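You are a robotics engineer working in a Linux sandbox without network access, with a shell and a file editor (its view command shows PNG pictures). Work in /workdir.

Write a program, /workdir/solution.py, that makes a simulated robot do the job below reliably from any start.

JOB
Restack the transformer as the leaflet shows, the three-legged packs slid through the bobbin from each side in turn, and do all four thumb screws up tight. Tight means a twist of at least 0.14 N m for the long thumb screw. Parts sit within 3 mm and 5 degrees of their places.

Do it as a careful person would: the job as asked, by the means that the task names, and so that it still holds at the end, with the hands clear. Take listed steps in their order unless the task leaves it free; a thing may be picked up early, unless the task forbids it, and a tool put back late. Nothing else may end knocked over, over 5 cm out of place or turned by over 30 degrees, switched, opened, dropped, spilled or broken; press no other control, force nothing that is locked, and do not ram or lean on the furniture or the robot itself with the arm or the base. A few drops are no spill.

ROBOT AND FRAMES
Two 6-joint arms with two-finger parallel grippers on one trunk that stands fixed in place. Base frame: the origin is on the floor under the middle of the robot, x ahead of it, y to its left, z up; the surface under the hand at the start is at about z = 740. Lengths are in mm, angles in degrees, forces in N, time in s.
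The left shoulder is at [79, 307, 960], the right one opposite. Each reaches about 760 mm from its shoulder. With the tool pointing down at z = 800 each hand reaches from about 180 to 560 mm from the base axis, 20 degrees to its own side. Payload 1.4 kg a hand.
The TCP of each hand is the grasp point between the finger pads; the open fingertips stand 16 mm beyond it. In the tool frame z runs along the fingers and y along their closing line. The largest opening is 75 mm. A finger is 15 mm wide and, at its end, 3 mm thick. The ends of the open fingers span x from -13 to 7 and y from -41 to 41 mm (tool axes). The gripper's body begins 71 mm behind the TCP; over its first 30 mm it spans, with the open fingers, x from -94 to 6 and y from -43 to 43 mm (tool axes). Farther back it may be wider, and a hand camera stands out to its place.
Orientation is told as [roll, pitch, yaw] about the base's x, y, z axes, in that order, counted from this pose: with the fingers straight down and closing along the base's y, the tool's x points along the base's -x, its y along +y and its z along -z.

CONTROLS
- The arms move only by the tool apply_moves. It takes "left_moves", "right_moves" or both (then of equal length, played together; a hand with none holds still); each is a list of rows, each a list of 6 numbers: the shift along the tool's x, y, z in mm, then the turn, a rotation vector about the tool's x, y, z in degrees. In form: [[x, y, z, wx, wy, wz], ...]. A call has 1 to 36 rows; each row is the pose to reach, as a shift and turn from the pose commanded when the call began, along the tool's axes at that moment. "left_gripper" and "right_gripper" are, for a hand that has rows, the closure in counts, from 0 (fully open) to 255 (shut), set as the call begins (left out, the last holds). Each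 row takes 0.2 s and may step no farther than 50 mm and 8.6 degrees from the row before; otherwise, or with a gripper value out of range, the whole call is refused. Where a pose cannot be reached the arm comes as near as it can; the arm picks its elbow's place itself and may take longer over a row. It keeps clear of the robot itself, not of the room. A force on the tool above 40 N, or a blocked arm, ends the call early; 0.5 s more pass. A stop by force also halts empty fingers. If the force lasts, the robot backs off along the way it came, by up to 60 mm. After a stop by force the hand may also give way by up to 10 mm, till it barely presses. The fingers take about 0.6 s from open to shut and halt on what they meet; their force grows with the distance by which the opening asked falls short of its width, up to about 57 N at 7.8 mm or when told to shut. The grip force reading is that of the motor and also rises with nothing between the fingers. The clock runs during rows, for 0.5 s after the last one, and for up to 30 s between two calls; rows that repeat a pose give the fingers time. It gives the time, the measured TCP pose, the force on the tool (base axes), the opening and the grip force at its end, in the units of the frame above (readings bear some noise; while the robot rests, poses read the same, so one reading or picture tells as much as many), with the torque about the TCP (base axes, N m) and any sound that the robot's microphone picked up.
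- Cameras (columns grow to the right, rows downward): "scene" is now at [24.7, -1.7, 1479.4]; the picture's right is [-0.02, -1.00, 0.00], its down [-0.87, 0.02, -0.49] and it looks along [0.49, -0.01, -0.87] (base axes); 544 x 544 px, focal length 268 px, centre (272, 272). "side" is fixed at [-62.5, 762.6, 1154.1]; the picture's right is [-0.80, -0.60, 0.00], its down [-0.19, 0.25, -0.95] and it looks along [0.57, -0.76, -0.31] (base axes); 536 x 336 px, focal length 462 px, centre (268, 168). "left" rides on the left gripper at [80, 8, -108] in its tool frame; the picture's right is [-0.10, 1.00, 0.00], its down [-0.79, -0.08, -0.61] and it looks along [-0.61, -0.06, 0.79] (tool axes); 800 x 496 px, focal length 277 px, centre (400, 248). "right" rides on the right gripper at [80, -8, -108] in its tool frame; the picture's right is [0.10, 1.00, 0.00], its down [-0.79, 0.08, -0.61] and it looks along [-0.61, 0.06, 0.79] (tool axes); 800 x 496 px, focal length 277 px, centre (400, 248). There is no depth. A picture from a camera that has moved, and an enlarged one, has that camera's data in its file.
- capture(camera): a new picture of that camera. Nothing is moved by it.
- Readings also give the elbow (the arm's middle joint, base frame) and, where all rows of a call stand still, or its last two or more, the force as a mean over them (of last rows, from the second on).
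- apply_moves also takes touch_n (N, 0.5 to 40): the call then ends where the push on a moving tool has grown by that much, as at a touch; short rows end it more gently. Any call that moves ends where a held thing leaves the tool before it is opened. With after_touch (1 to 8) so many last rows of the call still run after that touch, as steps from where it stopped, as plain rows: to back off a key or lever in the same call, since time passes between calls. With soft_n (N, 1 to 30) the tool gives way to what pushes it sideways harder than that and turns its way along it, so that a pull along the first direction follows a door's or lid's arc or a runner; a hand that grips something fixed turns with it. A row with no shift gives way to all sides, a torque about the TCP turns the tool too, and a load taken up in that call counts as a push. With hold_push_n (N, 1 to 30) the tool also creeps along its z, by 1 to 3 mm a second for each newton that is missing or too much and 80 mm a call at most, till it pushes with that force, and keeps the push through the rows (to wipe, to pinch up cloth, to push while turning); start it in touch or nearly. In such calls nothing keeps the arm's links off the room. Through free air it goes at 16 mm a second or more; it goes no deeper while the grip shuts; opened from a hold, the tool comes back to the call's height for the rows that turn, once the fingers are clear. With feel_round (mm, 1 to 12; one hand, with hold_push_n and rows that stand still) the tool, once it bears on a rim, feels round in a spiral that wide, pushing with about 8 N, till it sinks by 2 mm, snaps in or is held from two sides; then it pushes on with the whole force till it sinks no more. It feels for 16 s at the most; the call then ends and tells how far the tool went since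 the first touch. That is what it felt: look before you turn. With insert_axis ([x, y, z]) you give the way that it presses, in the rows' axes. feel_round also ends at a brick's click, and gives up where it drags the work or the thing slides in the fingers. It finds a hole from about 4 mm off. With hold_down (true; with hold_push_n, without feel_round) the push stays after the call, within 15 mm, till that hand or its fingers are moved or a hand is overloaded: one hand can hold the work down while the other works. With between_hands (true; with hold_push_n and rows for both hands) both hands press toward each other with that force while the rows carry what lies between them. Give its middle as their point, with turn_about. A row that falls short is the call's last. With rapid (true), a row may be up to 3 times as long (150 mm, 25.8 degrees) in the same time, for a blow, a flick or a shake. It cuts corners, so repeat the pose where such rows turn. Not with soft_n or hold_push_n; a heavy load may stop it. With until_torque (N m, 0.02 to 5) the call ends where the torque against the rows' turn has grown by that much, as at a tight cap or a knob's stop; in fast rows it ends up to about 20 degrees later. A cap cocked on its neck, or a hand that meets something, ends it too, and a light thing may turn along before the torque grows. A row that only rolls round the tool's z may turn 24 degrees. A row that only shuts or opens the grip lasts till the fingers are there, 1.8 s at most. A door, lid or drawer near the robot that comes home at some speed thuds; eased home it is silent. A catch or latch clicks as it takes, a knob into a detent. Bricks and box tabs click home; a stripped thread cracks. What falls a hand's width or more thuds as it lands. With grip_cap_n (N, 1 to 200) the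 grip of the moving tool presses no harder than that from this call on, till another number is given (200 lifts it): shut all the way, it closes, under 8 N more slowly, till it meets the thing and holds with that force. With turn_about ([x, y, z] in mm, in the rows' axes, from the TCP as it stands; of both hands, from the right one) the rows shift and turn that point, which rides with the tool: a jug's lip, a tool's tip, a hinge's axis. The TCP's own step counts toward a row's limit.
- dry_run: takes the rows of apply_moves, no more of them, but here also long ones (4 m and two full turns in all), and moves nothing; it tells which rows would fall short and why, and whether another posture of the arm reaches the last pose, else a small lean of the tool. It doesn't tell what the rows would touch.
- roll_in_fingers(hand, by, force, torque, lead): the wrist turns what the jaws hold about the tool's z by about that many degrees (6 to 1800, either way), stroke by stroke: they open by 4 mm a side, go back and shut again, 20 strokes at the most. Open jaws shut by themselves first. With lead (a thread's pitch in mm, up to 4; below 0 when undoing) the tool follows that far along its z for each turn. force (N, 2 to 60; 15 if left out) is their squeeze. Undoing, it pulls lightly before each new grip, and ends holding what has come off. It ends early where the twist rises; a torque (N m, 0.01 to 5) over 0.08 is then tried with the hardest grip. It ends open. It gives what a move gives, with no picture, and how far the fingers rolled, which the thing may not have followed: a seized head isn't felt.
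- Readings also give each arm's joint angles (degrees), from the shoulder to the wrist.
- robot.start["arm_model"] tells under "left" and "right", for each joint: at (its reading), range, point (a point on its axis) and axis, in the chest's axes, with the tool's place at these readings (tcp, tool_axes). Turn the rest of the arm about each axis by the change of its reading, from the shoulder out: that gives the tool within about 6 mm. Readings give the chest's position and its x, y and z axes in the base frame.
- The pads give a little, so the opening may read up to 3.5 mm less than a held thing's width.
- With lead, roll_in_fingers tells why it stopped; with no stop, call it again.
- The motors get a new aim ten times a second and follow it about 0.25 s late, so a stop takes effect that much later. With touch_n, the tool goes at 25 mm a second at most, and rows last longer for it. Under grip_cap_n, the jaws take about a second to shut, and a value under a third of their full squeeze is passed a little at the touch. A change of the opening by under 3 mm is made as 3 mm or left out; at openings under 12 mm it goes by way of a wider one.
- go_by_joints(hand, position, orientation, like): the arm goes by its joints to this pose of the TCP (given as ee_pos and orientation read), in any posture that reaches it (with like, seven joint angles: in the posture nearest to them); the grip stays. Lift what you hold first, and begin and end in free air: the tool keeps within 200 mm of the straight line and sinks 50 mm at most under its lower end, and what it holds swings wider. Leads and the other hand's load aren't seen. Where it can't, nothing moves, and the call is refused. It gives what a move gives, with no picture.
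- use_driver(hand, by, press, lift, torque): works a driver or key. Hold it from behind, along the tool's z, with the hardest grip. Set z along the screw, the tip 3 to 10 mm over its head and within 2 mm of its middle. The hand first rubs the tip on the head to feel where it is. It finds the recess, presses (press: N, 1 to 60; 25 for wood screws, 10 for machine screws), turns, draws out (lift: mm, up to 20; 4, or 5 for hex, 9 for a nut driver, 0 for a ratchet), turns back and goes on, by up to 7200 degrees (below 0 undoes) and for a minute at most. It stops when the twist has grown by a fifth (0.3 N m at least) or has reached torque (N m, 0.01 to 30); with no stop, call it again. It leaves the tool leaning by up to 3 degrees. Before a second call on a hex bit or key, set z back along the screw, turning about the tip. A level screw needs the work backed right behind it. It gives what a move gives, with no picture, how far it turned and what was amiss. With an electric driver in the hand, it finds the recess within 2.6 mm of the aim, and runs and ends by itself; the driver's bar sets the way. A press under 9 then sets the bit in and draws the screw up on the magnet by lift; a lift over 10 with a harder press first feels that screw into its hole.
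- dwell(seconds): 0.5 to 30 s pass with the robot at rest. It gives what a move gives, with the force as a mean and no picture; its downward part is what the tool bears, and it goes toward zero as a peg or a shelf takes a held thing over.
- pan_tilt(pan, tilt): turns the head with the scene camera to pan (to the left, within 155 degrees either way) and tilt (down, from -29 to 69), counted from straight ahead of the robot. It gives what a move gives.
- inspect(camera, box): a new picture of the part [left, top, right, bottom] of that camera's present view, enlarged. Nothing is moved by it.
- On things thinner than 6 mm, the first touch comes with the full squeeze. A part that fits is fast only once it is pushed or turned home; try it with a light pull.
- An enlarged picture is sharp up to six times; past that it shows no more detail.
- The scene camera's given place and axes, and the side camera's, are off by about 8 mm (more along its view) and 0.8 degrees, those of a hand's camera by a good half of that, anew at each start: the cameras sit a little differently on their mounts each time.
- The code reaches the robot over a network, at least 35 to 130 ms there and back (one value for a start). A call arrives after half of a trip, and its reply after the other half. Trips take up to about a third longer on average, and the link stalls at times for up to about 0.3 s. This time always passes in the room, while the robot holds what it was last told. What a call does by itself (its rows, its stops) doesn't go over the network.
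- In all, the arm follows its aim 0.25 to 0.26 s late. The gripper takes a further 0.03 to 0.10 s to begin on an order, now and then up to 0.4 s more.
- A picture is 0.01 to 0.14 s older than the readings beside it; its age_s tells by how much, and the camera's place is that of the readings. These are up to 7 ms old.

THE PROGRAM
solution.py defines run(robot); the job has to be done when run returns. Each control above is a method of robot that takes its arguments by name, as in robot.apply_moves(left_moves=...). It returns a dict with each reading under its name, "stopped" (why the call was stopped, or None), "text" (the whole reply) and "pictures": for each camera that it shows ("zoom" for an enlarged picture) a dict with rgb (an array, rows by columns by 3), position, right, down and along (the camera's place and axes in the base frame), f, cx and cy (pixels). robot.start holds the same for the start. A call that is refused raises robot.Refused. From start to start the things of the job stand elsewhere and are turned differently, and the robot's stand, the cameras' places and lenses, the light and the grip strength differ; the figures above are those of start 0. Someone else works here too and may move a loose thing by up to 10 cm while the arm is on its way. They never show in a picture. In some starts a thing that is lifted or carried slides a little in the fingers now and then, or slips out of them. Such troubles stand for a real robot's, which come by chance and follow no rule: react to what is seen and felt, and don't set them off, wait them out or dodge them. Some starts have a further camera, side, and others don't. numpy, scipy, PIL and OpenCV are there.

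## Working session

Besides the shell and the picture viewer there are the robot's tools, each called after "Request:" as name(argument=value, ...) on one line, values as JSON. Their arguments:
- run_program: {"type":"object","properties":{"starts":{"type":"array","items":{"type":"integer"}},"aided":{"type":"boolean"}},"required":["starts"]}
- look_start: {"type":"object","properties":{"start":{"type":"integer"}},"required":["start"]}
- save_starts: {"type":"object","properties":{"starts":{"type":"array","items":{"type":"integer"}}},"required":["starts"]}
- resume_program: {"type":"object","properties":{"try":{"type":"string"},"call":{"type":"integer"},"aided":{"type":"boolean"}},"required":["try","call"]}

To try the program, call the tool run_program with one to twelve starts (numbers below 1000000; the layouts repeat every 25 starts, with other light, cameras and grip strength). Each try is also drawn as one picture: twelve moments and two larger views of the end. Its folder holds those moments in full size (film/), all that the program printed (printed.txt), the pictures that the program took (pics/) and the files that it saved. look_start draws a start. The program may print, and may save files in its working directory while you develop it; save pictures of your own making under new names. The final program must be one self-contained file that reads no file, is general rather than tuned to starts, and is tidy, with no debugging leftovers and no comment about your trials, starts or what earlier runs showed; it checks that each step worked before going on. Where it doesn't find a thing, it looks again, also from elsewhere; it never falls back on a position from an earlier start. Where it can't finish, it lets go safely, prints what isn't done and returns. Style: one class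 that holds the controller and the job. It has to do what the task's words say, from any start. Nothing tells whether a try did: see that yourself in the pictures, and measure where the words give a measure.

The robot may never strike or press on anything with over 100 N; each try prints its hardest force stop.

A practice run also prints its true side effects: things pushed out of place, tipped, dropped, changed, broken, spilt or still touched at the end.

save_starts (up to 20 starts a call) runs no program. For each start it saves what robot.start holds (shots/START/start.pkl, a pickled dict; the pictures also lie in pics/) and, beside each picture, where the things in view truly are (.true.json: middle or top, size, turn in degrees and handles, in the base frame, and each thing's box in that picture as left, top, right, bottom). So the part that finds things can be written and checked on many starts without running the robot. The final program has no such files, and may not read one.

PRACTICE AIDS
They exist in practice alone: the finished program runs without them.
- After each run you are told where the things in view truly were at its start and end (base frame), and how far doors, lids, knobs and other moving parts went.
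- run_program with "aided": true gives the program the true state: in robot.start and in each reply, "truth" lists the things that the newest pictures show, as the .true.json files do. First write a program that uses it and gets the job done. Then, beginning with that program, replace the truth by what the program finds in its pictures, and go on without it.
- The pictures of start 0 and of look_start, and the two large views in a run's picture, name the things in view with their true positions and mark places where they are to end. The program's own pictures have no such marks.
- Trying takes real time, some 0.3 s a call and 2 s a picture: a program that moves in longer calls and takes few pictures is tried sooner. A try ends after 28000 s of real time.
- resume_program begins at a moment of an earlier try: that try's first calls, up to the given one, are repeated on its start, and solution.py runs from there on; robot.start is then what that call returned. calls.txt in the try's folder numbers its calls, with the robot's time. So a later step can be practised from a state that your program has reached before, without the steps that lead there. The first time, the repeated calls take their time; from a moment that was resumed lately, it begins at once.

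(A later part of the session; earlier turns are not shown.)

```bash
cd /workdir && cat src/parts.py
```

```text
# ---------------------------------------------------------------- the parts (mm; the work's origin is the top middle of the brass frame)
TABLE_Z, BOARD_Z, PLATE_Z, TABLE_EDGE_X, LEAFLET_X = -34.0, -22.0, -10.0, -205.0, 198.0
BOARD, PLATE, RACK = (-165, 144.5, -390, 390), (-49.8, 49.8, -69.8, 69.8), (95.3, 121.3, -304.3, -135.6)
HOLE_X, HOLE_Y, LAYER, STACK_Z, RAIL_HEIGHT = 27.5, 22.0, 8.0, 32.0, 7.0
HEAD_WIDTH, HEAD_HEIGHT, OPEN_ON_HEAD, THREAD = 18, 12, 32, 0.7
SEATED_Z, DROPPED_Z, RELEASE_Z = 54.2, 58.8, 76.0
AIMED_TWIST = 0.2  # N m beyond the joints' friction; 0.14 is asked for
LEVEL, HALF_TURNS = np.eye(3), [pose(turn(axis, angle)) for axis, angle in (("z", 0), ("z", 180), ("x", 180), ("y", 180))]


def foot_shape():
    edges = [prism(rect(-32.95, 32.95, -27.42, 27.42), PLATE_Z, 0), prism(rect(-22.1, 22.1, -16.8, 16.8)[::-1], PLATE_Z, 0, upright=0),
             prism(rect(-49.6, 49.6, -69.6, 69.6), -19.4, -10.8, -1, -0.3, 0, 3)]
    edges += [ring(sx * HOLE_X, sy * HOLE_Y, 0, 2.25) for sx in (1, -1) for sy in (1, -1)]
    walls = [rect(-33, -22.1, -27.45, 27.45), rect(22.1, 33, -27.45, 27.45), rect(-33, 33, 16.8, 27.45), rect(-33, 33, -27.45, -16.8)]
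    plate = solid([(x, y, z) for grow, z in ((-2, PLATE_Z), (0, PLATE_Z - 2), (0, BOARD_Z + 3)) for x, y in rect(-49.6 - grow, 49.6 + grow, -69.6 - grow, 69.6 + grow)])
    return shape(edges, [block(w, PLATE_Z, 0) for w in walls] + [plate])


def stack_shape():
    """The foot with the squared stack on it."""
    outline = rect(-32.92, 32.92, -27.42, 27.42)
    return shape([FOOT["edges"], prism(outline, 0, STACK_Z - 0.15, 1, 0, 0.7)], [block(outline, PLATE_Z, STACK_Z), FOOT["solids"][-1]])


def board_shape():
    edges = [prism(rect(*BOARD), TABLE_Z, BOARD_Z, 1, 0.2, 0, 5), prism(rect(*RACK), BOARD_Z, 18.5, 1, 0.6, 1, 3)]
    return shape(edges, [block(rect(*BOARD), TABLE_Z, BOARD_Z), block(rect(*RACK), BOARD_Z, 18.5)])


def room_shape():
    """The table and the leaflet behind the board."""
    leaflet = [(LEAFLET_X + dx + 0.48 * h, y, TABLE_Z + h) for dx in (0, 150) for y in (-300, 300) for h in (0, 290)]
    return shape([np.zeros((0, 13))], [block(rect(-260, 600, -1000, 1000), TABLE_Z - 60, TABLE_Z), solid(leaflet)])


def part(name, count, edges, solids, painted, rounds=(), **traits):
    """A loose part. Its grips are (site, closing axis, width, depths of the fingertips under the site, cost)."""
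    defaults = {"rests": [LEVEL], "twins": HALF_TURNS, "period": 180, "weight_at": (0, 0, 0), "long_axis": None, "force": 200, "rails": None, "pivot": 8.0}
    return shape(edges, solids, rounds, name=name, count=count, painted=np.array([s[0] for s in painted]), **{**defaults, **traits})


def rails_shape(*outlines):
    """The wooden strips on which a pack is laid out, in the pack's frame."""
    return shape([prism(r, -11, -4, 1, 0.3, 0.5, 2.5) for r in outlines], [block(r, -11, -4.4) for r in outlines])


def e_shape():
    W, H, a, b, back, t = 32.92, 21.92, 22.15, 10.85, 11.13, 3.83
    outline = [(-W, -H), (-a, -H), (-a, back), (-b, back), (-b, 1.1 - H), (1.1 - b, -H), (b - 1.1, -H), (b, 1.1 - H), (b, back),
               (a, back), (a, -H), (W, -H), (W, H), (-W, H)]
    solids = [block(r, -t, t) for r in (rect(-W, W, back, H), rect(-W, -a, -H, H), rect(a, W, -H, H), rect(-b, b, -H, H))]
    return part("three-legged pack", 4, [prism(outline, -t, t), ring(HOLE_X, 16.5, t, 2.75), ring(-HOLE_X, 16.5, t, 2.75)], solids, solids,
                marks=[(x, y, 0) for x in (-27, 27) for y in (-20, 16)], colour="steel", size=50, twins=HALF_TURNS[::3], period=360, grips=[((0, 2, 0), (1, 0, 0), 66, (1.7,), 0)],
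                rails=rails_shape(rect(-24, 24, 12.7, 18.7), rect(-24, 24, -13.8, -7.8)))


def i_shape():
    outline, t = rect(-32.9, 32.9, -5.23, 5.23), 3.83
    solids = [block(outline, -t, t)]
    return part("straight pack", 4, [prism(outline, -t, t), ring(HOLE_X, 0, t, 2.74), ring(-HOLE_X, 0, t, 2.74)], solids, solids,
                marks=[(x, 0, 0) for x in (-27, 27)], colour="steel", size=30, rests=[LEVEL, turn("x", 90), turn("x", -90)], long_axis=0, grips=[((0, 0, 0), (1, 0, 0), 66, (1.7,), 0)],
                rails=rails_shape(rect(-16, 16, -4, 4)), pivot=0.6)


def bobbin_shape():
    W, H, L, t, a, b, w, h = 21.5, 26.95, 16.05, 1.2, 11.87, 17.28, 21.0, 26.5
    tape = prism([(w - 4, -h), (w, 4 - h), (w, h - 4), (w - 4, h), (4 - w, h), (-w, h - 4), (-w, 4 - h), (4 - w, -h)], -5.1, 5.1, 1, 1, 0)
    tape[:, 9:12] = tape[:, 6:9]
    edges = [prism(rect(-W, W, -H, H), L - t, L, 0.7, 0.7, 0), prism(rect(-W, W, -H, H), -L, t - L, 0.7, 0.7, 0),
             prism(rect(-a, a, -b, b)[::-1], -L, L, 1, 1, 0), tape]
    solids = [block(r, z0, z1) for z0, z1, X, Y in ((L - t, L, W, H), (-L, t - L, W, H), (-L, L, w - 2, h - 2))
              for r in (rect(-X, -a, -Y, Y), rect(a, X, -Y, Y), rect(-X, X, b, Y), rect(-X, X, -Y, -b))]
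    upright = pose(turn("x", 90))
    grips = [((0, 0, 0), (0, 1, 0), 32, (-8,), 0), ((0, 0, 0), (1, 0, 0), 43, (-8,), 0.3), ((0, 0, 0), (0, 0, 1), 54, (-4,), 1)]
    return part("bobbin", 1, [moved_edges(upright, np.vstack(edges))], moved_solids(upright, solids), [block(rect(-w, w, -L, L), -h, h)],
                marks=[(x, y, z) for x in (-18, 18) for y in (-13, 13) for z in (-20, 20)], colour="coil", size=45, rests=[LEVEL, turn("x", 90), turn("y", 90)], grips=grips, force=20)


def bracket_shape():
    plate, fin = rect(-33, 33, -5, 10), rect(-21, 21, 8, 10)
    edges = [prism(plate, 0, 2, 1, 0.7, 0), prism(fin, 2, 14, 1, 0, 1), ring(HOLE_X, 0, 2, 2.75), ring(-HOLE_X, 0, 2, 2.75),
             ring(HOLE_X, 0, 0, 2.75, -1), ring(-HOLE_X, 0, 0, 2.75, -1)]
    solids = [block(plate, 0, 2), block(fin, 0, 14)]
    grips = [((x, 9, 8), (0, 1, 0), 2, (3, 1), abs(x) / 30) for x in (0, 10, -10)] + [((0, 2.5, 1), (1, 0, 0), 66, (3.5, 1), 1)]
    return part("bracket", 2, edges, solids, solids, marks=[(x, 0, 0) for x in (-27, 27)], colour="brass", size=30, rests=[LEVEL, turn("x", -90), turn("x", 135)],
                twins=HALF_TURNS[:1], period=360, weight_at=(0, 4.5, 3.3), long_axis=0, grips=grips, swell=0.08)


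def screw_shape():
    head, collar, shank = block(circle(0, 0, 8.4), -5.8, 5.8), block(circle(0, 0, 3.9, 8), -20, -6), block(circle(0, 0, 1.9, 6), -57, -20)
    edges = [rim(6 * s, 8.3, (90 * s, 45 * s), -1, 28) for s in (1, -1)] + [rim(5.35 * s, 8.9, (45 * s, 0), -1, 28) for s in (1, -1)]
    edges += [rim(6, 8.3, (90, 90), 0.3, 16), rim(-19.9, 4, (-90, 0), 0.6, 10), line((0, 0, -60), (0, 0, -20), (0, 0, 0), (0, 0, 0))]
    grips = [((0, 0, 0), None, 18, (4.5, 2.5), 0), ((0, 0, -14.5), None, 8, (3, 1.5), 2.5), ((0, 0, -29), None, 4, (2,), 4), ((0, 0, -45), None, 4, (2,), 5)]
    return part("thumb screw", 4, edges, [head, collar, shank], [head],
                [((0, 0, -5.3), 8.9, 8.9, 10.6, 1.0), ((0, 0, -20), 4.05, 4.05, 14, 1.0), ((0, 0, -57), 1.95, 1.95, 37, 0.8), ((0, 0, -60), 0.45, 1.85, 2.8, 1.0)],
                marks=[(0, 0, -60), (0, 0, -42)], colour="steel", size=18, rests=[turn("y", 90)], twins=HALF_TURNS[:1], period=360, weight_at=(0, 0, -12), long_axis=2, grips=grips, swell=0.15)


@lru_cache(maxsize=None)
def hand_shape(opening):
    """Fingers, gripper body, wrist and hand camera, in the tool's frame."""
    sections = ((16, -4.5, 0, 3), (-12, -31, 0.6, 7.8), (-36, -58, 2, 18), (-47, -94, 2.5, 23), (-62, -94, 3, 24))
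    solids, edges = [], []
    for s in (1, -1):
        corners = [[(x, s * (opening / 2 + y), z) for x in (x0, 6.5) for y in (inner, outer)] for z, x0, inner, outer in sections]
        solids += [solid(a + b, 0) for a, b in zip(corners, corners[1:])]
        edges += [line(a, b, (0, 0, 0), (0, 0, 0), gap=4) for a, b in zip(corners[0], corners[1])]
    camera = [np.array([80, y, -108]) + a * np.array([-0.61, 0, 0.79]) + d * np.array([-0.79, 0, -0.61])
              for y in (-26, 26) for a in (5, -26) for d in (-24, 24)]
    solids += [block(rect(-97, 8, -45, 45), -104, -62, 0), block(rect(-82, -6, -38, 38), -200, -100, 0), solid(camera, 0),
               block(rect(-10, 75, -24, 24), -160, -128, 0)]
    return shape(edges, solids)


@lru_cache(maxsize=None)
def hand_bulk(opening):
    return bulk([(hand_shape(opening), ORIGIN)])


def finger_outline(opening):
    """The outline of the fingers as their own camera sees it."""
    runs = (([(6, 3.04, 14), (6, 7.6, -11.95), (6, 23.58, -50.6)], 1.0, 1.5), ([(6, 0.8, 15.5), (6, 2.2, 15.5)], 2.0, 0.45),
            ([(-5.75, 0, 15), (-23.24, 0.34, -5), (-42.14, 1.76, -25)], 1.0, 2.2))
    edges = []
    for s in (1, -1):
        for points, weight, step in runs:
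            points = [(x, s * (opening / 2 + y), z) for x, y, z in points]
            edges += [line(a, b, (1, 0, 0), (1, 0, 0), weight, step) for a, b in zip(points, points[1:])]
    return shape(edges, [])


def joined(items, view, frame):
    """One model, with its origin at the frame, of all that the view should show of several models at their poses."""
    edges = [moved_edges(inv(frame) @ T, seen_edges(model, T, view)) for model, T in items]
    return {"edges": np.vstack(edges), "rounds": [], "solids": [s for model, T in items for s in moved_solids(inv(frame) @ T, model["solids"])]}


ORIGIN = np.eye(4)
PAD, FINGERTIP = np.array([0, 0, 12.5]), np.array([(6.2, 0, 15.7), (-4.2, 0, 15.7)])
FINGER_MARKS = np.array([(0, y, 14) for y in (-25, 25)] + [(0, 0, -30)], float)
SURE, LIKELY = 0.68, 0.45
FOOT, FIXTURE, ROOM = foot_shape(), board_shape(), room_shape()
STACK = stack_shape()
RACK_SHAPE = shape([prism(rect(*RACK), BOARD_Z, 18.5, gap=8)], FIXTURE["solids"][1:])
MAST = shape([np.zeros((0, 13))], [block(circle(0, 0, 90, 8), 0, 1600)])
LINK = shape([np.zeros((0, 13))], [block(circle(0, 0, 42, 8), -38, 38)])
BOBBIN, E_PACK, I_PACK, BRACKET, SCREW = KINDS = bobbin_shape(), e_shape(), i_shape(), bracket_shape(), screw_shape()


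def floor_height(points, board, inset=0.0):
    """The height of the table, the board (which lies at that pose) or the foot's plate under the points."""
    height = np.full(np.shape(points)[:-1], TABLE_Z)
    for (x0, x1, y0, y1), z, P in ((BOARD, BOARD_Z, move(inv(board), points)), (PLATE, PLATE_Z, points)):
        height[(P[..., 0] > x0 + inset) & (P[..., 0] < x1 - inset) & (P[..., 1] > y0 + inset) & (P[..., 1] < y1 - inset)] = z
    return height


def laid_down(kind, R, place, board):
    """The pose in which the part, turned by R, comes to rest with its origin over the place."""
    tilts = np.array([R])
    if kind["long_axis"] is not None:
        across = unit(np.cross([0, 0, 1], R[:, kind["long_axis"]]))
        tilts = Rot.from_rotvec(np.arange(-30, 31, 2.0)[:, None] * across, degrees=True).as_matrix() @ R
    points = kind["points"] @ tilts.transpose(0, 2, 1) + [place[0], place[1], 0]
    z = (floor_height(points, board) - points[..., 2]).max(1)
    best = np.argmin(z + tilts[:, 2] @ kind["weight_at"])
    return pose(tilts[best], (place[0], place[1], z[best]))


def twins_of(kind):
    """The turns after which a part looks and serves the same."""
    return [pose(turn("z", yaw)) for yaw in range(0, 360, 15)] if kind is SCREW else kind["twins"]


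def fit_part(kind, guesses, view, radius, spread, level=True, keep=3):
    """The best fit of a part near the guesses, with a score that also counts its colour."""
    def scored(fit):
        inside, border = np.ravel(colour_shares(kind, fit["T"], view, scale_for(view, fit["T"][:3, 3], 0.6)[0], 0))
        score = (fit["match"] + 0.3 * (inside - 0.6 * border)) * fit["count"] / (fit["count"] + 10)
        return dict(fit, score=score * min(1.0, 0.3 + 1.8 * inside))

    fits = [scored(refine(kind, T, [view], spread)) for T in search(kind, guesses, view, radius, level, keep=keep)]
    best = max(fits, key=lambda fit: fit["score"], default={"score": 0.0, "match": 0.0, "count": 0})
    return scored(polish(kind, best, [view], spread, best["T"])) if best["score"] > 0.3 else best


def find_parts(kind, view, known, count, board):
    """Fits of parts of a kind that the known solids don't explain, the best first; count tells how many are missing."""
    middle = on_level(view, np.array(view["rgb"].shape[1::-1]) / 2, BOARD_Z)
    seeds = blobs(view, kind["colour"], kind["size"], middle, [s for s in known if s is not FOOT["solids"][-1]])
    x, y, _ = move(inv(board), on_level(view, seeds, TABLE_Z)).T
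    fits = []
    for uv in seeds[(x > TABLE_EDGE_X) & (x < LEAFLET_X + 60) & (np.abs(y) < 510) & (ray_of(view, seeds)[:, 2] < -0.2)][:2 * count + 5]:
        place, best = on_level(view, uv, BOARD_Z + 8), {"score": 0.0}
        part_view = crop(view, place, 100, known)
        for rest in kind["rests"]:
            if best["score"] < SURE:
                rise = RAIL_HEIGHT if kind["rails"] and rest is LEVEL else 0.0
                place = on_level(view, uv, laid_down(kind, rest, place, board)[2, 3] + rise)
                guesses = [lifted(laid_down(kind, turn("z", yaw) @ rest, place, board), rise) for yaw in np.arange(0, kind["period"], 7.5)]
                fit = fit_part(kind, guesses, part_view, 0.4 * kind["size"] + 5, (8, 8, 3, 6, 6, 8))
                best = max(best, fit, key=lambda item: item["score"])
        fits.append(best)
        if sum(fit["score"] > SURE for fit in fits) > count:
            break
    found = []
    for fit in sorted(fits, key=lambda item: -item["score"]):
        if fit["score"] > LIKELY + 0.04 and fit["count"] > 35 and TABLE_EDGE_X < (inv(board) @ fit["T"])[0, 3] < LEAFLET_X - 12 and all(np.linalg.norm(fit["T"][:3, 3] - other["T"][:3, 3]) > 0.6 * kind["size"] for other in found):
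            found.append(fit)
    return found


def way_out(T):
    """The steepest way up in the plane of the fingers, for tool poses."""
    y = T[..., :3, 1]
    up = [0, 0, 1] - y * y[..., 2:]
    return up / np.linalg.norm(up, axis=-1, keepdims=True)


def pivoted(grip, most):
    """The grip as it would be if the part had swung between the pads, by up to so many degrees."""
    return [pose(None, PAD) @ pose(turn("y", angle)) @ pose(None, -PAD) @ grip for angle in range(-most, most + 1, 6)]


def face_grips(T):
    """Ways to take a screw by the two faces of its head, the fingers beside its collar: the tool's poses and their costs."""
    collar = move(T, [(x, y, z) for x, y in circle(0, 0, 3.8) for z in (-10, -13, -16)])
    for skew in (0, 9, -9, 18, -18):
        closing = turn("z", skew) @ unit(T[:3, 2] * [1, 1, 0.5])
        down = unit(closing * closing[2] - [0, 0, 1])
        for y in (closing, -closing):
            for pitch in range(-60, 10, 3):
                R = np.array([np.cross(y, down), y, down]).T @ turn("y", pitch)
                for k, site in enumerate(((11.2, 0, 11), (11.2, 0, 15), (9.6, 0, 19.2), (1, 0, 20.6))):
                    P = pose(R, T[:3, 3] - R @ site)
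                    if gap(move(inv(P), collar), hand_bulk(20), 1) > -0.8:
                        yield P, 4 + abs(skew) / 7 + 0.4 * k


def grip_options(kind, T, cornered):
    """Ways to take the part that lies at T: the tool's poses, and for each the part's width and a cost."""
    poses, widths, costs = [], [], []
    for site, axis, width, depths, price in kind["grips"]:
        if axis is None:
            lines = [(turn(T[:3, 2], roll) @ unit(np.cross([0, 0, 1], T[:3, 2])), abs(roll) / 20) for roll in (0, 14, -14, 28, -28)]
        else:
            lines = [(T[:3, :3] @ axis, 0.0)]
        for closing, extra in lines:
            if abs(closing[2]) > 0.6:
                continue
            down = unit(closing * closing[2] - [0, 0, 1])
            for y in (closing, -closing):
                for pitch in range(-50, 31, 8):
                    R = np.array([np.cross(y, down), y, down]).T @ turn("y", pitch)
                    lowest = ((FINGERTIP - PAD) @ R.T @ down).max()
                    for k, depth in enumerate(depths):
                        poses.append(pose(R, move(T, site) - R @ PAD + (depth - lowest) * down))
                        widths.append(width)
                        costs.append(price + extra + 0.7 * k + ((pitch + 10) / 45) ** 2)
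    for P, price in face_grips(T) if cornered else ():
        poses.append(P)
        widths.append(HEAD_HEIGHT)
        costs.append(price)
    return np.array(poses).reshape(-1, 4, 4), np.array(widths), np.array(costs)


def step_of(kind, goal, entry, outward=(0, 0, 0)):
    """A part's move: to the entry beside its place, then straight to the goal; the camera is best on the outward side."""
    poses = np.array([goal @ twin for twin in twins_of(kind)])
    return {"kind": kind, "poses": poses, "costs": np.zeros(len(poses)), "entry": np.array(entry, float), "outward": np.array(outward, float),
            "watched": kind is SCREW}


def leaflet_steps():
    """The bobbin; four layers, each a straight pack and a three-legged one from the other side; the two brackets; the four screws."""
    steps = [step_of(BOBBIN, pose(None, (0, 0, 17)), (0, 0, 12.5))]
    for layer, side in enumerate((1, -1, 1, -1)):
        z, turned = LAYER * (layer + 0.5), turn("z", 90 + 90 * side)
        steps += [step_of(I_PACK, pose(None, (0, HOLE_Y * side, z)), (0, 5 * side, 5), (0, side, 0)),
                  step_of(E_PACK, pose(turned, (0, -5.5 * side, z)), (0, -35.3 * side, 1.2), (0, -side, 0))]
    for side in (1, -1):
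        steps.append(step_of(BRACKET, pose(turn("z", 90 - 90 * side), (0, (HOLE_Y - 0.3) * side, STACK_Z)), (0, 4 * side, 5), (0, side, 0)))
    for x, y in ((1, -1), (-1, 1), (1, 1), (-1, -1)):
        steps.append(step_of(SCREW, pose(None, (x * HOLE_X, y * HOLE_Y, RELEASE_Z)), (0, 0, 21)))
    return steps
```

```bash
cd /workdir && sed -n 270,296p src/job.py && grep -n "^def " src/vis.py && sed -n '/^def refine/,/^def polish/p' src/vis.py && sed -n '/^def polish/,/^def [a-z_]*(/p' src/vis.py | head -40; cat sub.py
```

```text
    # ------------------------------------------------------------ looking
    def cover(self, camera):
        """The solids of the hands that may stand in a camera's way."""
        return [s for hand in SIDE for model, T in self.hand_items(hand)[:1]
                for s in moved_solids(T, model["solids"][:9] if hand == camera else model["solids"])]

    def eye(self, camera):
        return self.scene_pose if camera == "scene" else self.tool_pose(camera) @ self.mount(camera)

    def picture(self, camera, points, margin=8.0):
        """A view of the camera, enlarged to hold the points and margin mm round them."""
        lens = dict(self.lenses[camera], T=self.eye(camera))
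        full = np.array(lens["rgb"].shape[1::-1])
        uv, depth = project(lens, points)
        pad = margin * lens["f"] / max(depth.mean(), 50)
        low, high = np.clip(uv.min(0) - pad, 0, full), np.clip(uv.max(0) + pad, 0, full)
        size = full * np.clip(((high - low) / full).max(), 1 / 6, 1)
        corner = np.clip((low + high - size) / 2, 0, full - size)
        reply = self.robot.inspect(camera=camera, box=[int(v) for v in np.r_[corner, corner + size]])
        return make_view(reply["pictures"]["zoom"], lens["T"], self.cover(camera))

    def overview(self):
        """Enlarged tiles of the scene camera over the whole board, joined into one view."""
        uv = project(dict(self.lenses["scene"], T=self.scene_pose), move(self.board, [(x, y, BOARD_Z) for x in (-205, 215) for y in (-490, 490)]))[0]
        low, high = np.clip(uv.min(0), 0, 544), np.clip(uv.max(0), 0, 544)
        counts = np.ceil((high - low) / 105).astype(int)
        size = int(((high - low) / counts).max())
7:def move(T, points):
11:def rect(x0, x1, y0, y1):
15:def circle(x, y, r, n=12):
20:def solid(points, grow=-0.2):
27:def block(outline, z0, z1, grow=-0.2):
31:def moved_solids(T, solids):
35:def line(a, b, n1, n2, weight=1.0, gap=2.0):
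43:def prism(outline, z0, z1, top=1.0, bottom=0.5, upright=0.5, gap=2.0):
56:def ring(x, y, z, r, up=1.0, weight=1.0, n=12):
63:def moved_edges(T, E):
68:def rim(z, r, slants, weight, n):
76:def shape(edges, solids, rounds=(), **traits):
83:def bulk(items):
90:def gap(points, body, far):
99:def clearance(body, T, world, far=15.0):
105:def in_line(solids, eye, centre, radius):
116:def hidden(points, eye, solids):
129:def seen_edges(model, T, view):
153:def camera_pose(picture):
158:def make_view(picture, T, cover=()):
165:def tints(rgb):
171:def crop(view, centre, radius, cover=()):
182:def project(view, points):
187:def ray_of(view, uv):
192:def on_level(view, uv, z):
197:def slopes(image, blur):
204:def sample(image, uv):
209:def strength(g):
213:def edge_geometry(view, T, E):
221:def edge_offsets(view, uv, normal, reach):
240:def twist(T, T0):
245:def twisted(T, d):
249:def refine(model, T, views, spread, prior=None, reaches=(1.6, 1.0, 0.6, 0.4, 0.3)):
286:def evidence(fit):
291:def trusted(fit):
296:def polish(model, fit, views, spread, prior):
304:def coarse_maps(view, scale):
319:def shifted_sum(maps, which, uv, weight, radius):
330:def outline_mask(view, solids, scale=1.0):
340:def scale_for(view, point, grain):
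347:def colour_map(view, colour, scale):
360:def colour_shares(model, T, view, scale, radius):
374:def search(model, guesses, view, radius, level=False, grain=0.6, keep=3):
402:def blobs(view, colour, size, point, known=()):
def refine(model, T, views, spread, prior=None, reaches=(1.6, 1.0, 0.6, 0.4, 0.3)):
    """Fits the model's pose to the pictures' edges; spread is the prior's 6 deviations or its information matrix.
    The faces may all seem a little farther out or in, so that a small part's size says less about its distance."""
    prior = T if prior is None else prior
    spread = np.asarray(spread, float)
    known = np.diag(np.r_[np.zeros(6), model.get("swell", 1e-3) ** -2])
    known[:6, :6] = spread if spread.ndim == 2 else np.diag(1 / spread ** 2)
    info, match, count = known, 0.0, 0
    for step, reach in enumerate(reaches):
        if step in (0, 2):
            visible = [seen_edges(model, T, view) for view in views]
        rows = []
        for view, E in zip(views, visible):
            if not len(E):
                continue
            P, uv, normal, depth = edge_geometry(view, T, E)
            scale = view["f"] / depth
            span = max(reach * np.median(scale), 1.5)
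            offset, firm = edge_offsets(view, uv, normal, span)
            lateral = np.c_[normal, -((uv - view["c"]) * normal).sum(1) / view["f"]] @ view["T"][:3, :3].T
            swell = np.clip((lateral @ T[:3, :3] * (E[:, 6:9] + E[:, 9:12])).sum(1), -1, 1)
            J = np.c_[lateral, np.radians(np.cross(P - T[:3, 3], lateral)), swell]
            rows.append(np.c_[J, offset / scale, firm, E[:, 12], np.maximum(0.4 * reach, 0.6 / scale)])
        if not rows:
            break
        rows = np.vstack(rows)
        J, (miss, firm, weight, soft), d = rows[:, :7], rows[:, 7:].T, np.zeros(7)
        for _ in range(4):
            near = 1 / (1 + ((miss - J @ d) / soft) ** 2) ** 2
            w = near * firm * weight / (2.5 * soft) ** 2
            info = known + J.T @ (J * w[:, None])
            d = np.linalg.solve(info, J.T @ (w * miss) - known[:, :6] @ twist(T, prior))
        T = twisted(T, d[:6])
        match, count = float((np.sqrt(near) * firm * weight).sum() / weight.sum()), len(rows)
    return {"T": T, "match": match, "count": count, "info": info[:6, :6]}


def evidence(fit):
    """How many more of a fit's samples lie on edges than would by chance."""
    return (fit["match"] - 0.25) * fit["count"]


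def trusted(fit):
    """Whether a fit of the work is more than chance; the more samples it has, the smaller a share of them need match."""
    return fit["match"] > 0.25 + 0.17 * min(1.0, np.sqrt(200 / max(fit["count"], 1)))


def polish(model, fit, views, spread, prior):
def polish(model, fit, views, spread, prior):
    """Tries the fit's neighbours too, since a highlight or a shadow beside an edge can hold it."""
    axes = views[0]["T"][:3, :3].T * [[1.3], [1.3], [3.0]]
    for shift in np.vstack([axes, -axes]):
        fit = max(fit, refine(model, shifted(fit["T"], shift), views, spread, prior, (1.0, 0.6, 0.4, 0.3)), key=evidence)
    return fit


def coarse_maps(view, scale):
def sub(path, a, b):
    s = open('/workdir/src/' + path).read()
    assert s.count(a) == 1, (path, s.count(a), a)
    open('/workdir/src/' + path, 'w').write(s.replace(a, b))
def between_marks(path, a, b, new):
    s = open('/workdir/src/' + path).read()
    i = s.index(a)
    j = s.index(b, i) if b else len(s)
    open('/workdir/src/' + path, 'w').write(s[:i] + new + s[j:])
```

```bash
cd /workdir; ls runs | tail -30
```

```text
016_start0
017_start0
018_start0
019_start0
020_start0
021_start0
022_start0
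023_start0
024_start0
025_start0
026_start0
027_start0
028_start0
029_start0
030_start0
031_start0
031_start1
031_start10
031_start11
031_start2
031_start3
031_start4
031_start5
031_start6
031_start7
031_start8
031_start9
032_start11
033_start11
034_start11
```

```bash
cd /workdir && cat lg.sh lr.sh; for s in 0 1 2 3 4 5 6 7 8 9 10 11; do echo "== $s"; grep -E "placed bracket|TROUBLE.*bracket" runs/031_start$s/log.txt | cut -c1-110 | sed 's/ cpu *[0-9]*//' | head -14; done
```

```text
#!/bin/bash
# usage: lg.sh RUN [grep-pattern] : compact log
grep -v "^ \|Trace\|^<" /workdir/runs/$1/log.txt | sed 's/np.float64//g; s/array//g; s/ cpu *[0-9]*\]/]/; s/  */ /g' | grep -E "${2:-.}" | cut -c1-${W:-170}
#!/bin/bash
# usage: lr.sh RUN from to [pattern] : log lines of a call range, compact
grep "^\[" /workdir/runs/$1/log.txt | sed 's/np.float64//g; s/array//g' | awk -v a=$2 -v b=$3 '{s=$0; sub(/^[^c]*c */,"",s); n=s+0; if(n>=a&&n<=b){t=$0; sub(/^[^\]]*\] */,"",t); print n, t}}' | sed -E 's/([0-9]\.[0-9])[0-9]+/\1/g; s/  +/ /g; s/\[ /[/g' | grep -E "${4:-.}" | grep -v "^[0-9]* again" | cut -c1-${W:-130}
== 0
[1328 c 364 t 528]   placed bracket 0.44 162 [-2.09 -0.72  0.07]
[1380 c 376 t 544]   placed bracket 0.48 143 [ 1.22 -0.76  0.06]
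[1460 c 390 t 563]   placed bracket 0.54 158 [ 0.27  0.74 -0.58]
[1524 c 410 t 591]   placed bracket 0.46 166 [2.46 0.64 0.02]
[1605 c 424 t 610]   placed bracket 0.44 166 [0.26 0.94 0.12]
[1743 c 457 t 673]   placed bracket 0.47 338 [-0.11  1.06  0.33]
[1750 c 460 t 676]   placed bracket 0.45 326 [-0.27  1.1   0.12]
[1765 c 465 t 682]   placed bracket 0.45 325 [-0.21  1.1   0.12]
[1873 c 484 t 696]   placed bracket 0.43 338 [ 1.07 -0.05 -1.03]
[1881 c 487 t 699]   placed bracket 0.42 337 [ 0.93 -0.23 -1.72]
[1888 c 490 t 702]   placed bracket 0.42 337 [ 0.91 -0.21 -1.72]
[1897 c 493 t 704]   placed bracket 0.42 336 [ 0.95 -0.17 -1.69]
[1959 c 500 t 712]   placed bracket 0.41 331 [ 0.31 -1.88 -3.81]
[2251 c 556 t 830]   placed bracket 0.43 338 [-0.11 -1.62 -3.17]
== 1
== 2
[1459 c 394 t 587]   placed bracket 0.45 140 [-1.34 -0.31 -0.24]
[1512 c 407 t 605]   placed bracket 0.47 122 [ 0.46 -0.71 -0.33]
[1593 c 434 t 643]   placed bracket 0.48 141 [0.61 0.55 0.14]
[1642 c 448 t 671]   placed bracket 0.54 295 [1.02 0.86 0.26]
[1650 c 451 t 674]   placed bracket 0.53 295 [ 0.55  0.98 -0.02]
[1658 c 454 t 677]   placed bracket 0.52 292 [ 0.63  0.96 -0.06]
[1667 c 457 t 679]   placed bracket 0.52 294 [0.54 0.94 0.  ]
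[1684 c 462 t 686]   placed bracket 0.53 292 [ 0.65  0.95 -0.01]
[1694 c 465 t 688]   placed bracket 0.52 292 [ 0.61  0.95 -0.02]
[1756 c 472 t 696]   placed bracket 0.45 279 [-0.26  0.49 -0.77]
[1831 c 491 t 731]   placed bracket 0.43 278 [-0.46  0.49  0.24]
[1841 c 494 t 735]   placed bracket 0.44 257 [-0.5   0.51  0.18]
[1853 c 498 t 740]   placed bracket 0.45 255 [-0.52  0.41  0.23]
[1901 c 506 t 749]   placed bracket 0.43 262 [-0.56  0.37  0.23]
== 3
[2019 c 507 t 750]   placed bracket 0.46 156 [-0.95 -0.82  0.32]
[2209 c 551 t 823]   placed bracket 0.48 140 [-0.14  0.4  -0.04]
[2278 c 565 t 852]   placed bracket 0.52 296 [0.1  0.75 0.49]
[2289 c 568 t 855]   placed bracket 0.49 285 [-1.24  0.8  -0.39]
[2299 c 571 t 859]   placed bracket 0.5 284 [-1.27  0.8  -0.46]
[2408 c 580 t 869]   placed bracket 0.46 264 [-0.74  0.44 -1.93]
[2497 c 598 t 903]   placed bracket 0.48 281 [-0.65 -0.47  0.11]
[2507 c 601 t 906]   placed bracket 0.52 267 [-0.8  -0.24  0.09]
[2518 c 604 t 910]   placed bracket 0.54 265 [-0.79 -0.25  0.07]
[2582 c 611 t 918]   placed bracket 0.47 267 [-0.21  0.5  -0.17]
[2829 c 654 t 998]   placed bracket 0.23 290 [-0.59 -0.09 -2.11]
[2835 c 656 t 998]   placed bracket 0.22 285 [-3.5  -0.03  0.17]
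[2835 c 656 t 998] TROUBLE a bracket doesn't lie in its place ['woun 0 1 17 y90 t0', 'stra 0 24 20 y-9
[2961 c 678 t1057] TROUBLE no hand can take a bracket ['woun 0 1 17 y90 t0', 'stra 0 24 20 y-92 t0', '
== 4
== 5
[1199 c 330 t 507]   placed bracket 0.42 149 [-2.06 -0.21  0.5 ]
[1248 c 341 t 521]   placed bracket 0.44 129 [-2.05 -0.96  0.3 ]
[1286 c 350 t 533]   placed bracket 0.51 135 [ 1.37 -0.82  0.25]
[1342 c 362 t 550]   placed bracket 0.47 147 [-1.18 -0.18  0.45]
[1401 c 374 t 566]   placed bracket 0.5 133 [-1.02 -0.83  0.25]
[1468 c 394 t 594]   placed bracket 0.58 164 [ 0.27 -0.62 -0.18]
[1674 c 436 t 692]   placed bracket 0.45 346 [ 0.04 -0.82 -0.2 ]
[1685 c 439 t 696]   placed bracket 0.45 346 [ 0.02 -0.84 -0.41]
[1693 c 442 t 699]   placed bracket 0.46 340 [ 0.   -0.83 -0.4 ]
[1727 c 449 t 707]   placed bracket 0.46 338 [-0.43 -0.9  -0.63]
[2101 c 533 t 895]   placed bracket 0.47 206 [-1.11 -1.06  0.46]
[2111 c 536 t 898]   placed bracket 0.48 217 [-1.08 -1.06  0.36]
[2120 c 539 t 901]   placed bracket 0.46 213 [-1.12 -1.08  0.48]
[2188 c 546 t 909]   placed bracket 0.53 201 [-1.41 -0.14 -1.36]
== 6
== 7
== 8
== 9
== 10
== 11
[1103 c 329 t 477]   placed bracket 0.44 141 [ 0.17  0.11 -0.33]
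[1281 c 384 t 545]   placed bracket 0.53 149 [ 0.58 -0.29 -0.17]
[1334 c 398 t 574]   placed bracket 0.45 273 [ 0.39 -0.3  -0.61]
[1346 c 402 t 578]   placed bracket 0.45 273 [ 0.37 -0.22 -0.49]
[1355 c 405 t 581]   placed bracket 0.49 270 [ 0.3  -0.58 -0.86]
[1363 c 408 t 584]   placed bracket 0.48 270 [ 0.31 -0.59 -0.83]
[1404 c 415 t 591]   placed bracket 0.52 259 [-0.24 -0.07 -0.32]
```

```bash
cd /workdir && W=150 ./lr.sh 031_start5 322 376 "at |placed|TRUTH|grip" | head -60
```

```text
323 grip 0.5 95 [-0.0 0.0 -0.0 0.0 -0.0 0.1]
323 at [0.2 -0.5 -1.3 -0.0 -0.1 0.0] [0.2 0.6 1.4] []
326 grip 0.6 95 [0.0 0.0 -0.0 0.0 0.2 0.0]
326 at [-0.2 0.7 -0.4 -0.0 0.4 -0.0] [0.2 0.8 0.6] []
326 at [-0.2 0.7 -0.4 -0.0 0.4 -0.0] [0.2 0.8 0.6] []
330 TRUTH []
330 placed bracket 0.4 149 [-2.0 -0.2 0.5 ]
331 at pick [-0.8 0.0 0.0 -0.0 0.1 0.1]
332 gripped 1.4 53.4
337 at [0.2 -0.1 0.2 -0.0 -0.0 -0.0] [0.2 0.2 0.2] []
341 TRUTH []
341 placed bracket 0.4 129 [-2.0 -0.9 0.3 ]
342 at pick [-0.5 -0.7 -0.2 0.0 -0.0 0.0]
343 gripped 1.4 52.9
346 at [0.2 0.4 0.1 0.1 -0.0 0.1] [0.2 0.5 0.1] []
350 TRUTH []
350 placed bracket 0.5 135 [1.3 -0.8 0.2]
351 at pick [-0.5 0.4 0.3 -0.0 -0.0 0.0]
352 gripped 1.4 52.5
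358 at [0.0 -0.2 -0.3 -0.0 -0. -0.1] [0.0 0.2 0.3] []
362 TRUTH []
362 placed bracket 0.4 147 [-1.1 -0.1 0.4]
363 at pick [-0.8 0.6 0.0 0.0 0.1 0.0]
364 gripped 1.4 53.4
370 at [-0.0 -0.3 0.1 0.0 -0.1 0.0] [0.0 0.3 0.2] []
374 TRUTH []
374 placed bracket 0.5 133 [-1.0 -0.8 0.2]
```

```bash
cd /workdir && for s in 0 1 2 3 4 5 6 7 8 9 10 11; do grep -E "TROUBLE|squeezed" runs/031_start$s/log.txt | sed "s/ cpu *[0-9]*//; s/\['.*//; s/^/$s /" | cut -c1-120 | head -10; done
```

```text
0 [ 952 c 260 t 391] TROUBLE no hand can take a straight pack 
0 [1235 c 337 t 493]   squeezed 55.0 22.0 
0 [1982 c 504 t 715] TROUBLE a screw doesn't stand in its hole 
0 [2326 c 566 t 840] TROUBLE the screw doesn't show in the fingers 
0 [3157 c 676 t 966] TROUBLE a bracket doesn't lie in its place 
0 [3539 c 723 t1032] TROUBLE a bracket doesn't come to its place 
0 [3688 c 761 t1084] TROUBLE no hand can take a bracket 
0 [3721 c 773 t1104] TROUBLE no hand can take a bracket 
1 [  44 c  16 t  12] TROUBLE the transformer's foot was not found 
1 [  76 c  28 t  18] TROUBLE the transformer's foot was not found 
1 [ 106 c  40 t  24] TROUBLE the transformer's foot was not found 
1 [ 132 c  52 t  29] TROUBLE the transformer's foot was not found 
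1 [ 154 c  64 t  35] TROUBLE the transformer's foot was not found 
1 [ 175 c  76 t  41] TROUBLE the transformer's foot was not found 
1 [ 195 c  88 t  46] TROUBLE the transformer's foot was not found 
1 [ 216 c 100 t  52] TROUBLE the transformer's foot was not found 
1 [ 234 c 112 t  57] TROUBLE the transformer's foot was not found 
2 [ 940 c 255 t 397] TROUBLE a three-legged pack sticks in the bobbin 
2 [1369 c 361 t 540]   squeezed 54.8 22.2 
2 [3661 c 785 t1206] TROUBLE a screw doesn't get tight 
3 [ 692 c 164 t 265] TROUBLE a straight pack doesn't come to its place 
3 [1279 c 334 t 498] TROUBLE a three-legged pack sticks in the bobbin 
3 [1423 c 364 t 552] TROUBLE the right arm was stopped: stopped in row 5 (right hand): the held thing left the tool; the
3 [1874 c 474 t 704]   squeezed 54.9 22.5 
3 [2617 c 615 t 921] TROUBLE a screw doesn't stand in its hole 
3 [2835 c 656 t 998] TROUBLE a bracket doesn't lie in its place 
3 [2961 c 678 t1057] TROUBLE no hand can take a bracket 
3 [3115 c 713 t1148] TROUBLE a bracket is nowhere to be seen 
3 [3216 c 732 t1201] TROUBLE no hand can take a bracket 
3 [3372 c 767 t1294] TROUBLE a bracket is nowhere to be seen 
4 [  36 c  16 t  10] TROUBLE the transformer's foot was not found 
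4 [  61 c  28 t  15] TROUBLE the transformer's foot was not found 
4 [  89 c  40 t  21] TROUBLE the transformer's foot was not found 
4 [ 116 c  52 t  27] TROUBLE the transformer's foot was not found 
4 [ 142 c  64 t  33] TROUBLE the transformer's foot was not found 
4 [ 162 c  76 t  38] TROUBLE the transformer's foot was not found 
4 [ 182 c  88 t  44] TROUBLE the transformer's foot was not found 
4 [ 202 c 100 t  49] TROUBLE the transformer's foot was not found 
4 [ 222 c 112 t  55] TROUBLE the transformer's foot was not found 
5 [1068 c 286 t 434]   squeezed 54.9 21.1 []
5 [2410 c 598 t1021] TROUBLE the right arm was stopped: None 
5 [2421 c 603 t1026] TROUBLE the right arm was stopped: None 
5 [2570 c 643 t1088] TROUBLE the screw doesn't show in the fingers 
5 [2578 c 646 t1091] TROUBLE no free way for the left hand 
5 [2584 c 648 t1094] TROUBLE no free way for the left hand 
5 [2592 c 650 t1096] TROUBLE no free way for the left hand 
6 [  37 c  16 t  12] TROUBLE the transformer's foot was not found 
6 [  61 c  28 t  18] TROUBLE the transformer's foot was not found 
6 [  87 c  40 t  23] TROUBLE the transformer's foot was not found 
6 [ 112 c  52 t  29] TROUBLE the transformer's foot was not found 
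6 [ 140 c  64 t  35] TROUBLE the transformer's foot was not found 
6 [ 170 c  76 t  40] TROUBLE the transformer's foot was not found 
6 [ 197 c  88 t  46] TROUBLE the transformer's foot was not found 
6 [ 227 c 100 t  52] TROUBLE the transformer's foot was not found 
6 [ 255 c 112 t  57] TROUBLE the transformer's foot was not found 
7 [  36 c  16 t  10] TROUBLE the transformer's foot was not found 
7 [  66 c  28 t  17] TROUBLE the transformer's foot was not found 
7 [  95 c  40 t  23] TROUBLE the transformer's foot was not found 
7 [ 121 c  52 t  29] TROUBLE the transformer's foot was not found 
7 [ 143 c  64 t  35] TROUBLE the transformer's foot was not found 
7 [ 163 c  76 t  41] TROUBLE the transformer's foot was not found 
7 [ 185 c  88 t  47] TROUBLE the transformer's foot was not found 
7 [ 206 c 100 t  54] TROUBLE the transformer's foot was not found 
7 [ 225 c 112 t  60] TROUBLE the transformer's foot was not found 
8 [  35 c  16 t  11] TROUBLE the transformer's foot was not found 
8 [  63 c  28 t  17] TROUBLE the transformer's foot was not found 
8 [  92 c  40 t  24] TROUBLE the transformer's foot was not found 
8 [ 123 c  52 t  30] TROUBLE the transformer's foot was not found 
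8 [ 153 c  64 t  36] TROUBLE the transformer's foot was not found 
8 [ 183 c  76 t  43] TROUBLE the transformer's foot was not found 
8 [ 211 c  88 t  49] TROUBLE the transformer's foot was not found 
8 [ 236 c 100 t  56] TROUBLE the transformer's foot was not found 
8 [ 258 c 112 t  62] TROUBLE the transformer's foot was not found 
9 [ 361 c  81 t 147] TROUBLE no hand can take a straight pack 
9 [ 426 c 100 t 179] TROUBLE no hand can take a straight pack 
9 [ 485 c 119 t 210] TROUBLE no hand can take a straight pack 
9 [ 539 c 138 t 240] TROUBLE no hand can take a straight pack 
9 [ 588 c 157 t 271] TROUBLE no hand can take a straight pack 
9 [ 640 c 176 t 303] TROUBLE no hand can take a straight pack 
9 [ 689 c 195 t 336] TROUBLE no hand can take a straight pack 
9 [ 739 c 214 t 370] TROUBLE no hand can take a straight pack 
9 [ 786 c 233 t 402] TROUBLE no hand can take a straight pack 
10 [ 889 c 254 t 407] TROUBLE no hand can take a straight pack 
10 [ 962 c 266 t 445] TROUBLE no hand can take a straight pack 
10 [1038 c 278 t 482] TROUBLE no hand can take a straight pack 
10 [1105 c 290 t 518] TROUBLE no hand can take a straight pack 
10 [1174 c 302 t 554] TROUBLE no hand can take a straight pack 
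10 [1243 c 314 t 589] TROUBLE no hand can take a straight pack 
10 [1313 c 326 t 625] TROUBLE no hand can take a straight pack 
10 [1385 c 338 t 662] TROUBLE no hand can take a straight pack 
10 [1458 c 350 t 700] TROUBLE no hand can take a straight pack 
11 [1010 c 300 t 440]   squeezed 54.9 23.0 []
11 [1139 c 339 t 493] TROUBLE a pose is out of the left arm's reach 
11 [1433 c 421 t 607] TROUBLE the right arm was stopped: None 
11 [1462 c 437 t 624] TROUBLE the right arm was stopped: None 
11 [1463 c 439 t 625] TROUBLE the right arm was stopped: None 
11 [1463 c 441 t 626] TROUBLE the right arm was stopped: None 
11 [1465 c 443 t 626] TROUBLE the right arm was stopped: None 
11 [1466 c 445 t 627] TROUBLE the right arm was stopped: None 
11 [1467 c 447 t 628] TROUBLE the right arm was stopped: None 
11 [1468 c 449 t 629] TROUBLE the right arm was stopped: None 
```

```bash
cd /workdir && W=170 ./lr.sh 031_start5 612 652 | tail -32; cat off.py
```

```text
626 fixture 0.8 43 [1.4 -0.9 -0.4 -0.0 -0.0 -0.0]
626 look thumb screw 0.6 139 [0.3 0.4 0.2 -1.8 1.1 -0.3]
628 look thumb screw 0.6 137 [0.2 1.3 0.3 -0.2 0.1 -0.1]
629 at pick [0. -0.3 -0.6 0.1 0.2 0.1]
630 gripped 16.2 52.8
632 grip 0.5 95 [-1.8 -0.0 0.0 0.1 5.9 0.3]
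634 post right [-8. -142. 225.] [57. 25. 88. 28. 88. -65.]
636 scene 0.5 169 [0.2 -0.0 0.0 0. 0. 0.0]
637 work right 0.6 236 [3.6 0.1 0.3 -0.2 -0.0 -0.3]
637 screw 0.5 119 [26.9 27.3 58.1] [4.2 0.3] centre [27.1 24.9 91.0] []
637 grip [-3.2 -0.3 -1.7 -0.2 -4.0 -0.5]
637 placed bracket 0.4 117 [-0.7 -0.0 -0.9]
637 at [0.9 1.3 19.5 4.2 0.3 -0.5] [0.6 5.8 19.6] []
637 at [0.9 1.3 19.5 4.2 0.3 -0.5] [0.6 5.8 19.6] []
639 scene 0.5 129 [3.9 0.0 0.0 0. -0. 0.0]
640 work right 0.6 218 [-0.7 0.9 0.4 0.0 -0.1 0.1]
640 screw 0.4 120 [25.7 20.8 44.3] [0.9 -0.3] centre [25.5 20.3 77.3] []
640 grip [0.7 1.0 1.7 0.1 -0.3 0.3]
640 placed bracket 0.4 117 [-0.6 -0.0 -0.8 ]
640 at [-1.1 -1.6 5.8 0.9 -0.3 -0.0] [0.8 1.0 5.8] []
640 at [-1.1 -1.6 5.8 0.9 -0.3 -0.0] [0.8 1.0 5.8] []
642 scene 0.5 134 [3.9 0.0 0.0 0. -0. 0.0]
643 work right 0.6 223 [0.1 -0.0 0.0 -0.0 0.1 0.0]
643 screw 0.4 126 [27.0 23.4 38.8] [0.6 -0.0] centre [27.0 23.0 71.8] []
643 TROUBLE the screw doesn't show in the fingers ['woun 410 130 791 y-90 t0', 'stra 410 152 778 y90 t0', 'thre 410 136 802 y90 t0', 'stra 410 108 802 y-90 t0', 'thre 410
646 grip 0.4 94 [1.2 -0.6 2.6 0.0 -2.1 0.0]
646 TROUBLE no free way for the left hand ['woun 410 130 791 y-90 t0', 'stra 410 152 778 y90 t0', 'thre 410 136 802 y90 t0', 'stra 410 108 802 y-90 t0', 'thre 410 135 786
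648 grip 0.5 108 [-0.2 -0.1 0.3 -0.0 -0.3 -0.2]
648 TROUBLE no free way for the left hand ['woun 410 130 791 y-90 t0', 'stra 410 152 778 y90 t0', 'thre 410 136 802 y90 t0', 'stra 410 108 802 y-90 t0', 'thre 410 135 786
650 grip 0.5 109 [-0. -0.0 0. -0.0 -0.0 -0.0]
650 TROUBLE no free way for the left hand ['woun 410 130 791 y-90 t0', 'stra 410 152 778 y90 t0', 'thre 410 136 802 y90 t0', 'stra 410 108 802 y-90 t0', 'thre 410 135 786
652 grip 0.5 109 [-0.0 -0.0 0.1 0. -0.0 0.0]
# offline helper: loads the built program's definitions and a saved state
import os,sys
os.chdir('/workdir/tmp')
exec(open('/workdir/dev.py').read())
for _f in ('job','job2','job3'):
    pass
exec(compile(''.join(open(f'/workdir/src/{f}.py').read() for f in ('job','job2','job3','devtail') if os.path.exists(f'/workdir/src/{f}.py')),'jobs','exec'))
_LOG=sys.stdout
def keep(*a,**k): pass
def trace(*a,**k): pass
def state(run,name):
    return restore(None,glob.glob(f'/workdir/runs/{run}/state_*{name}.pkl')[0])
```

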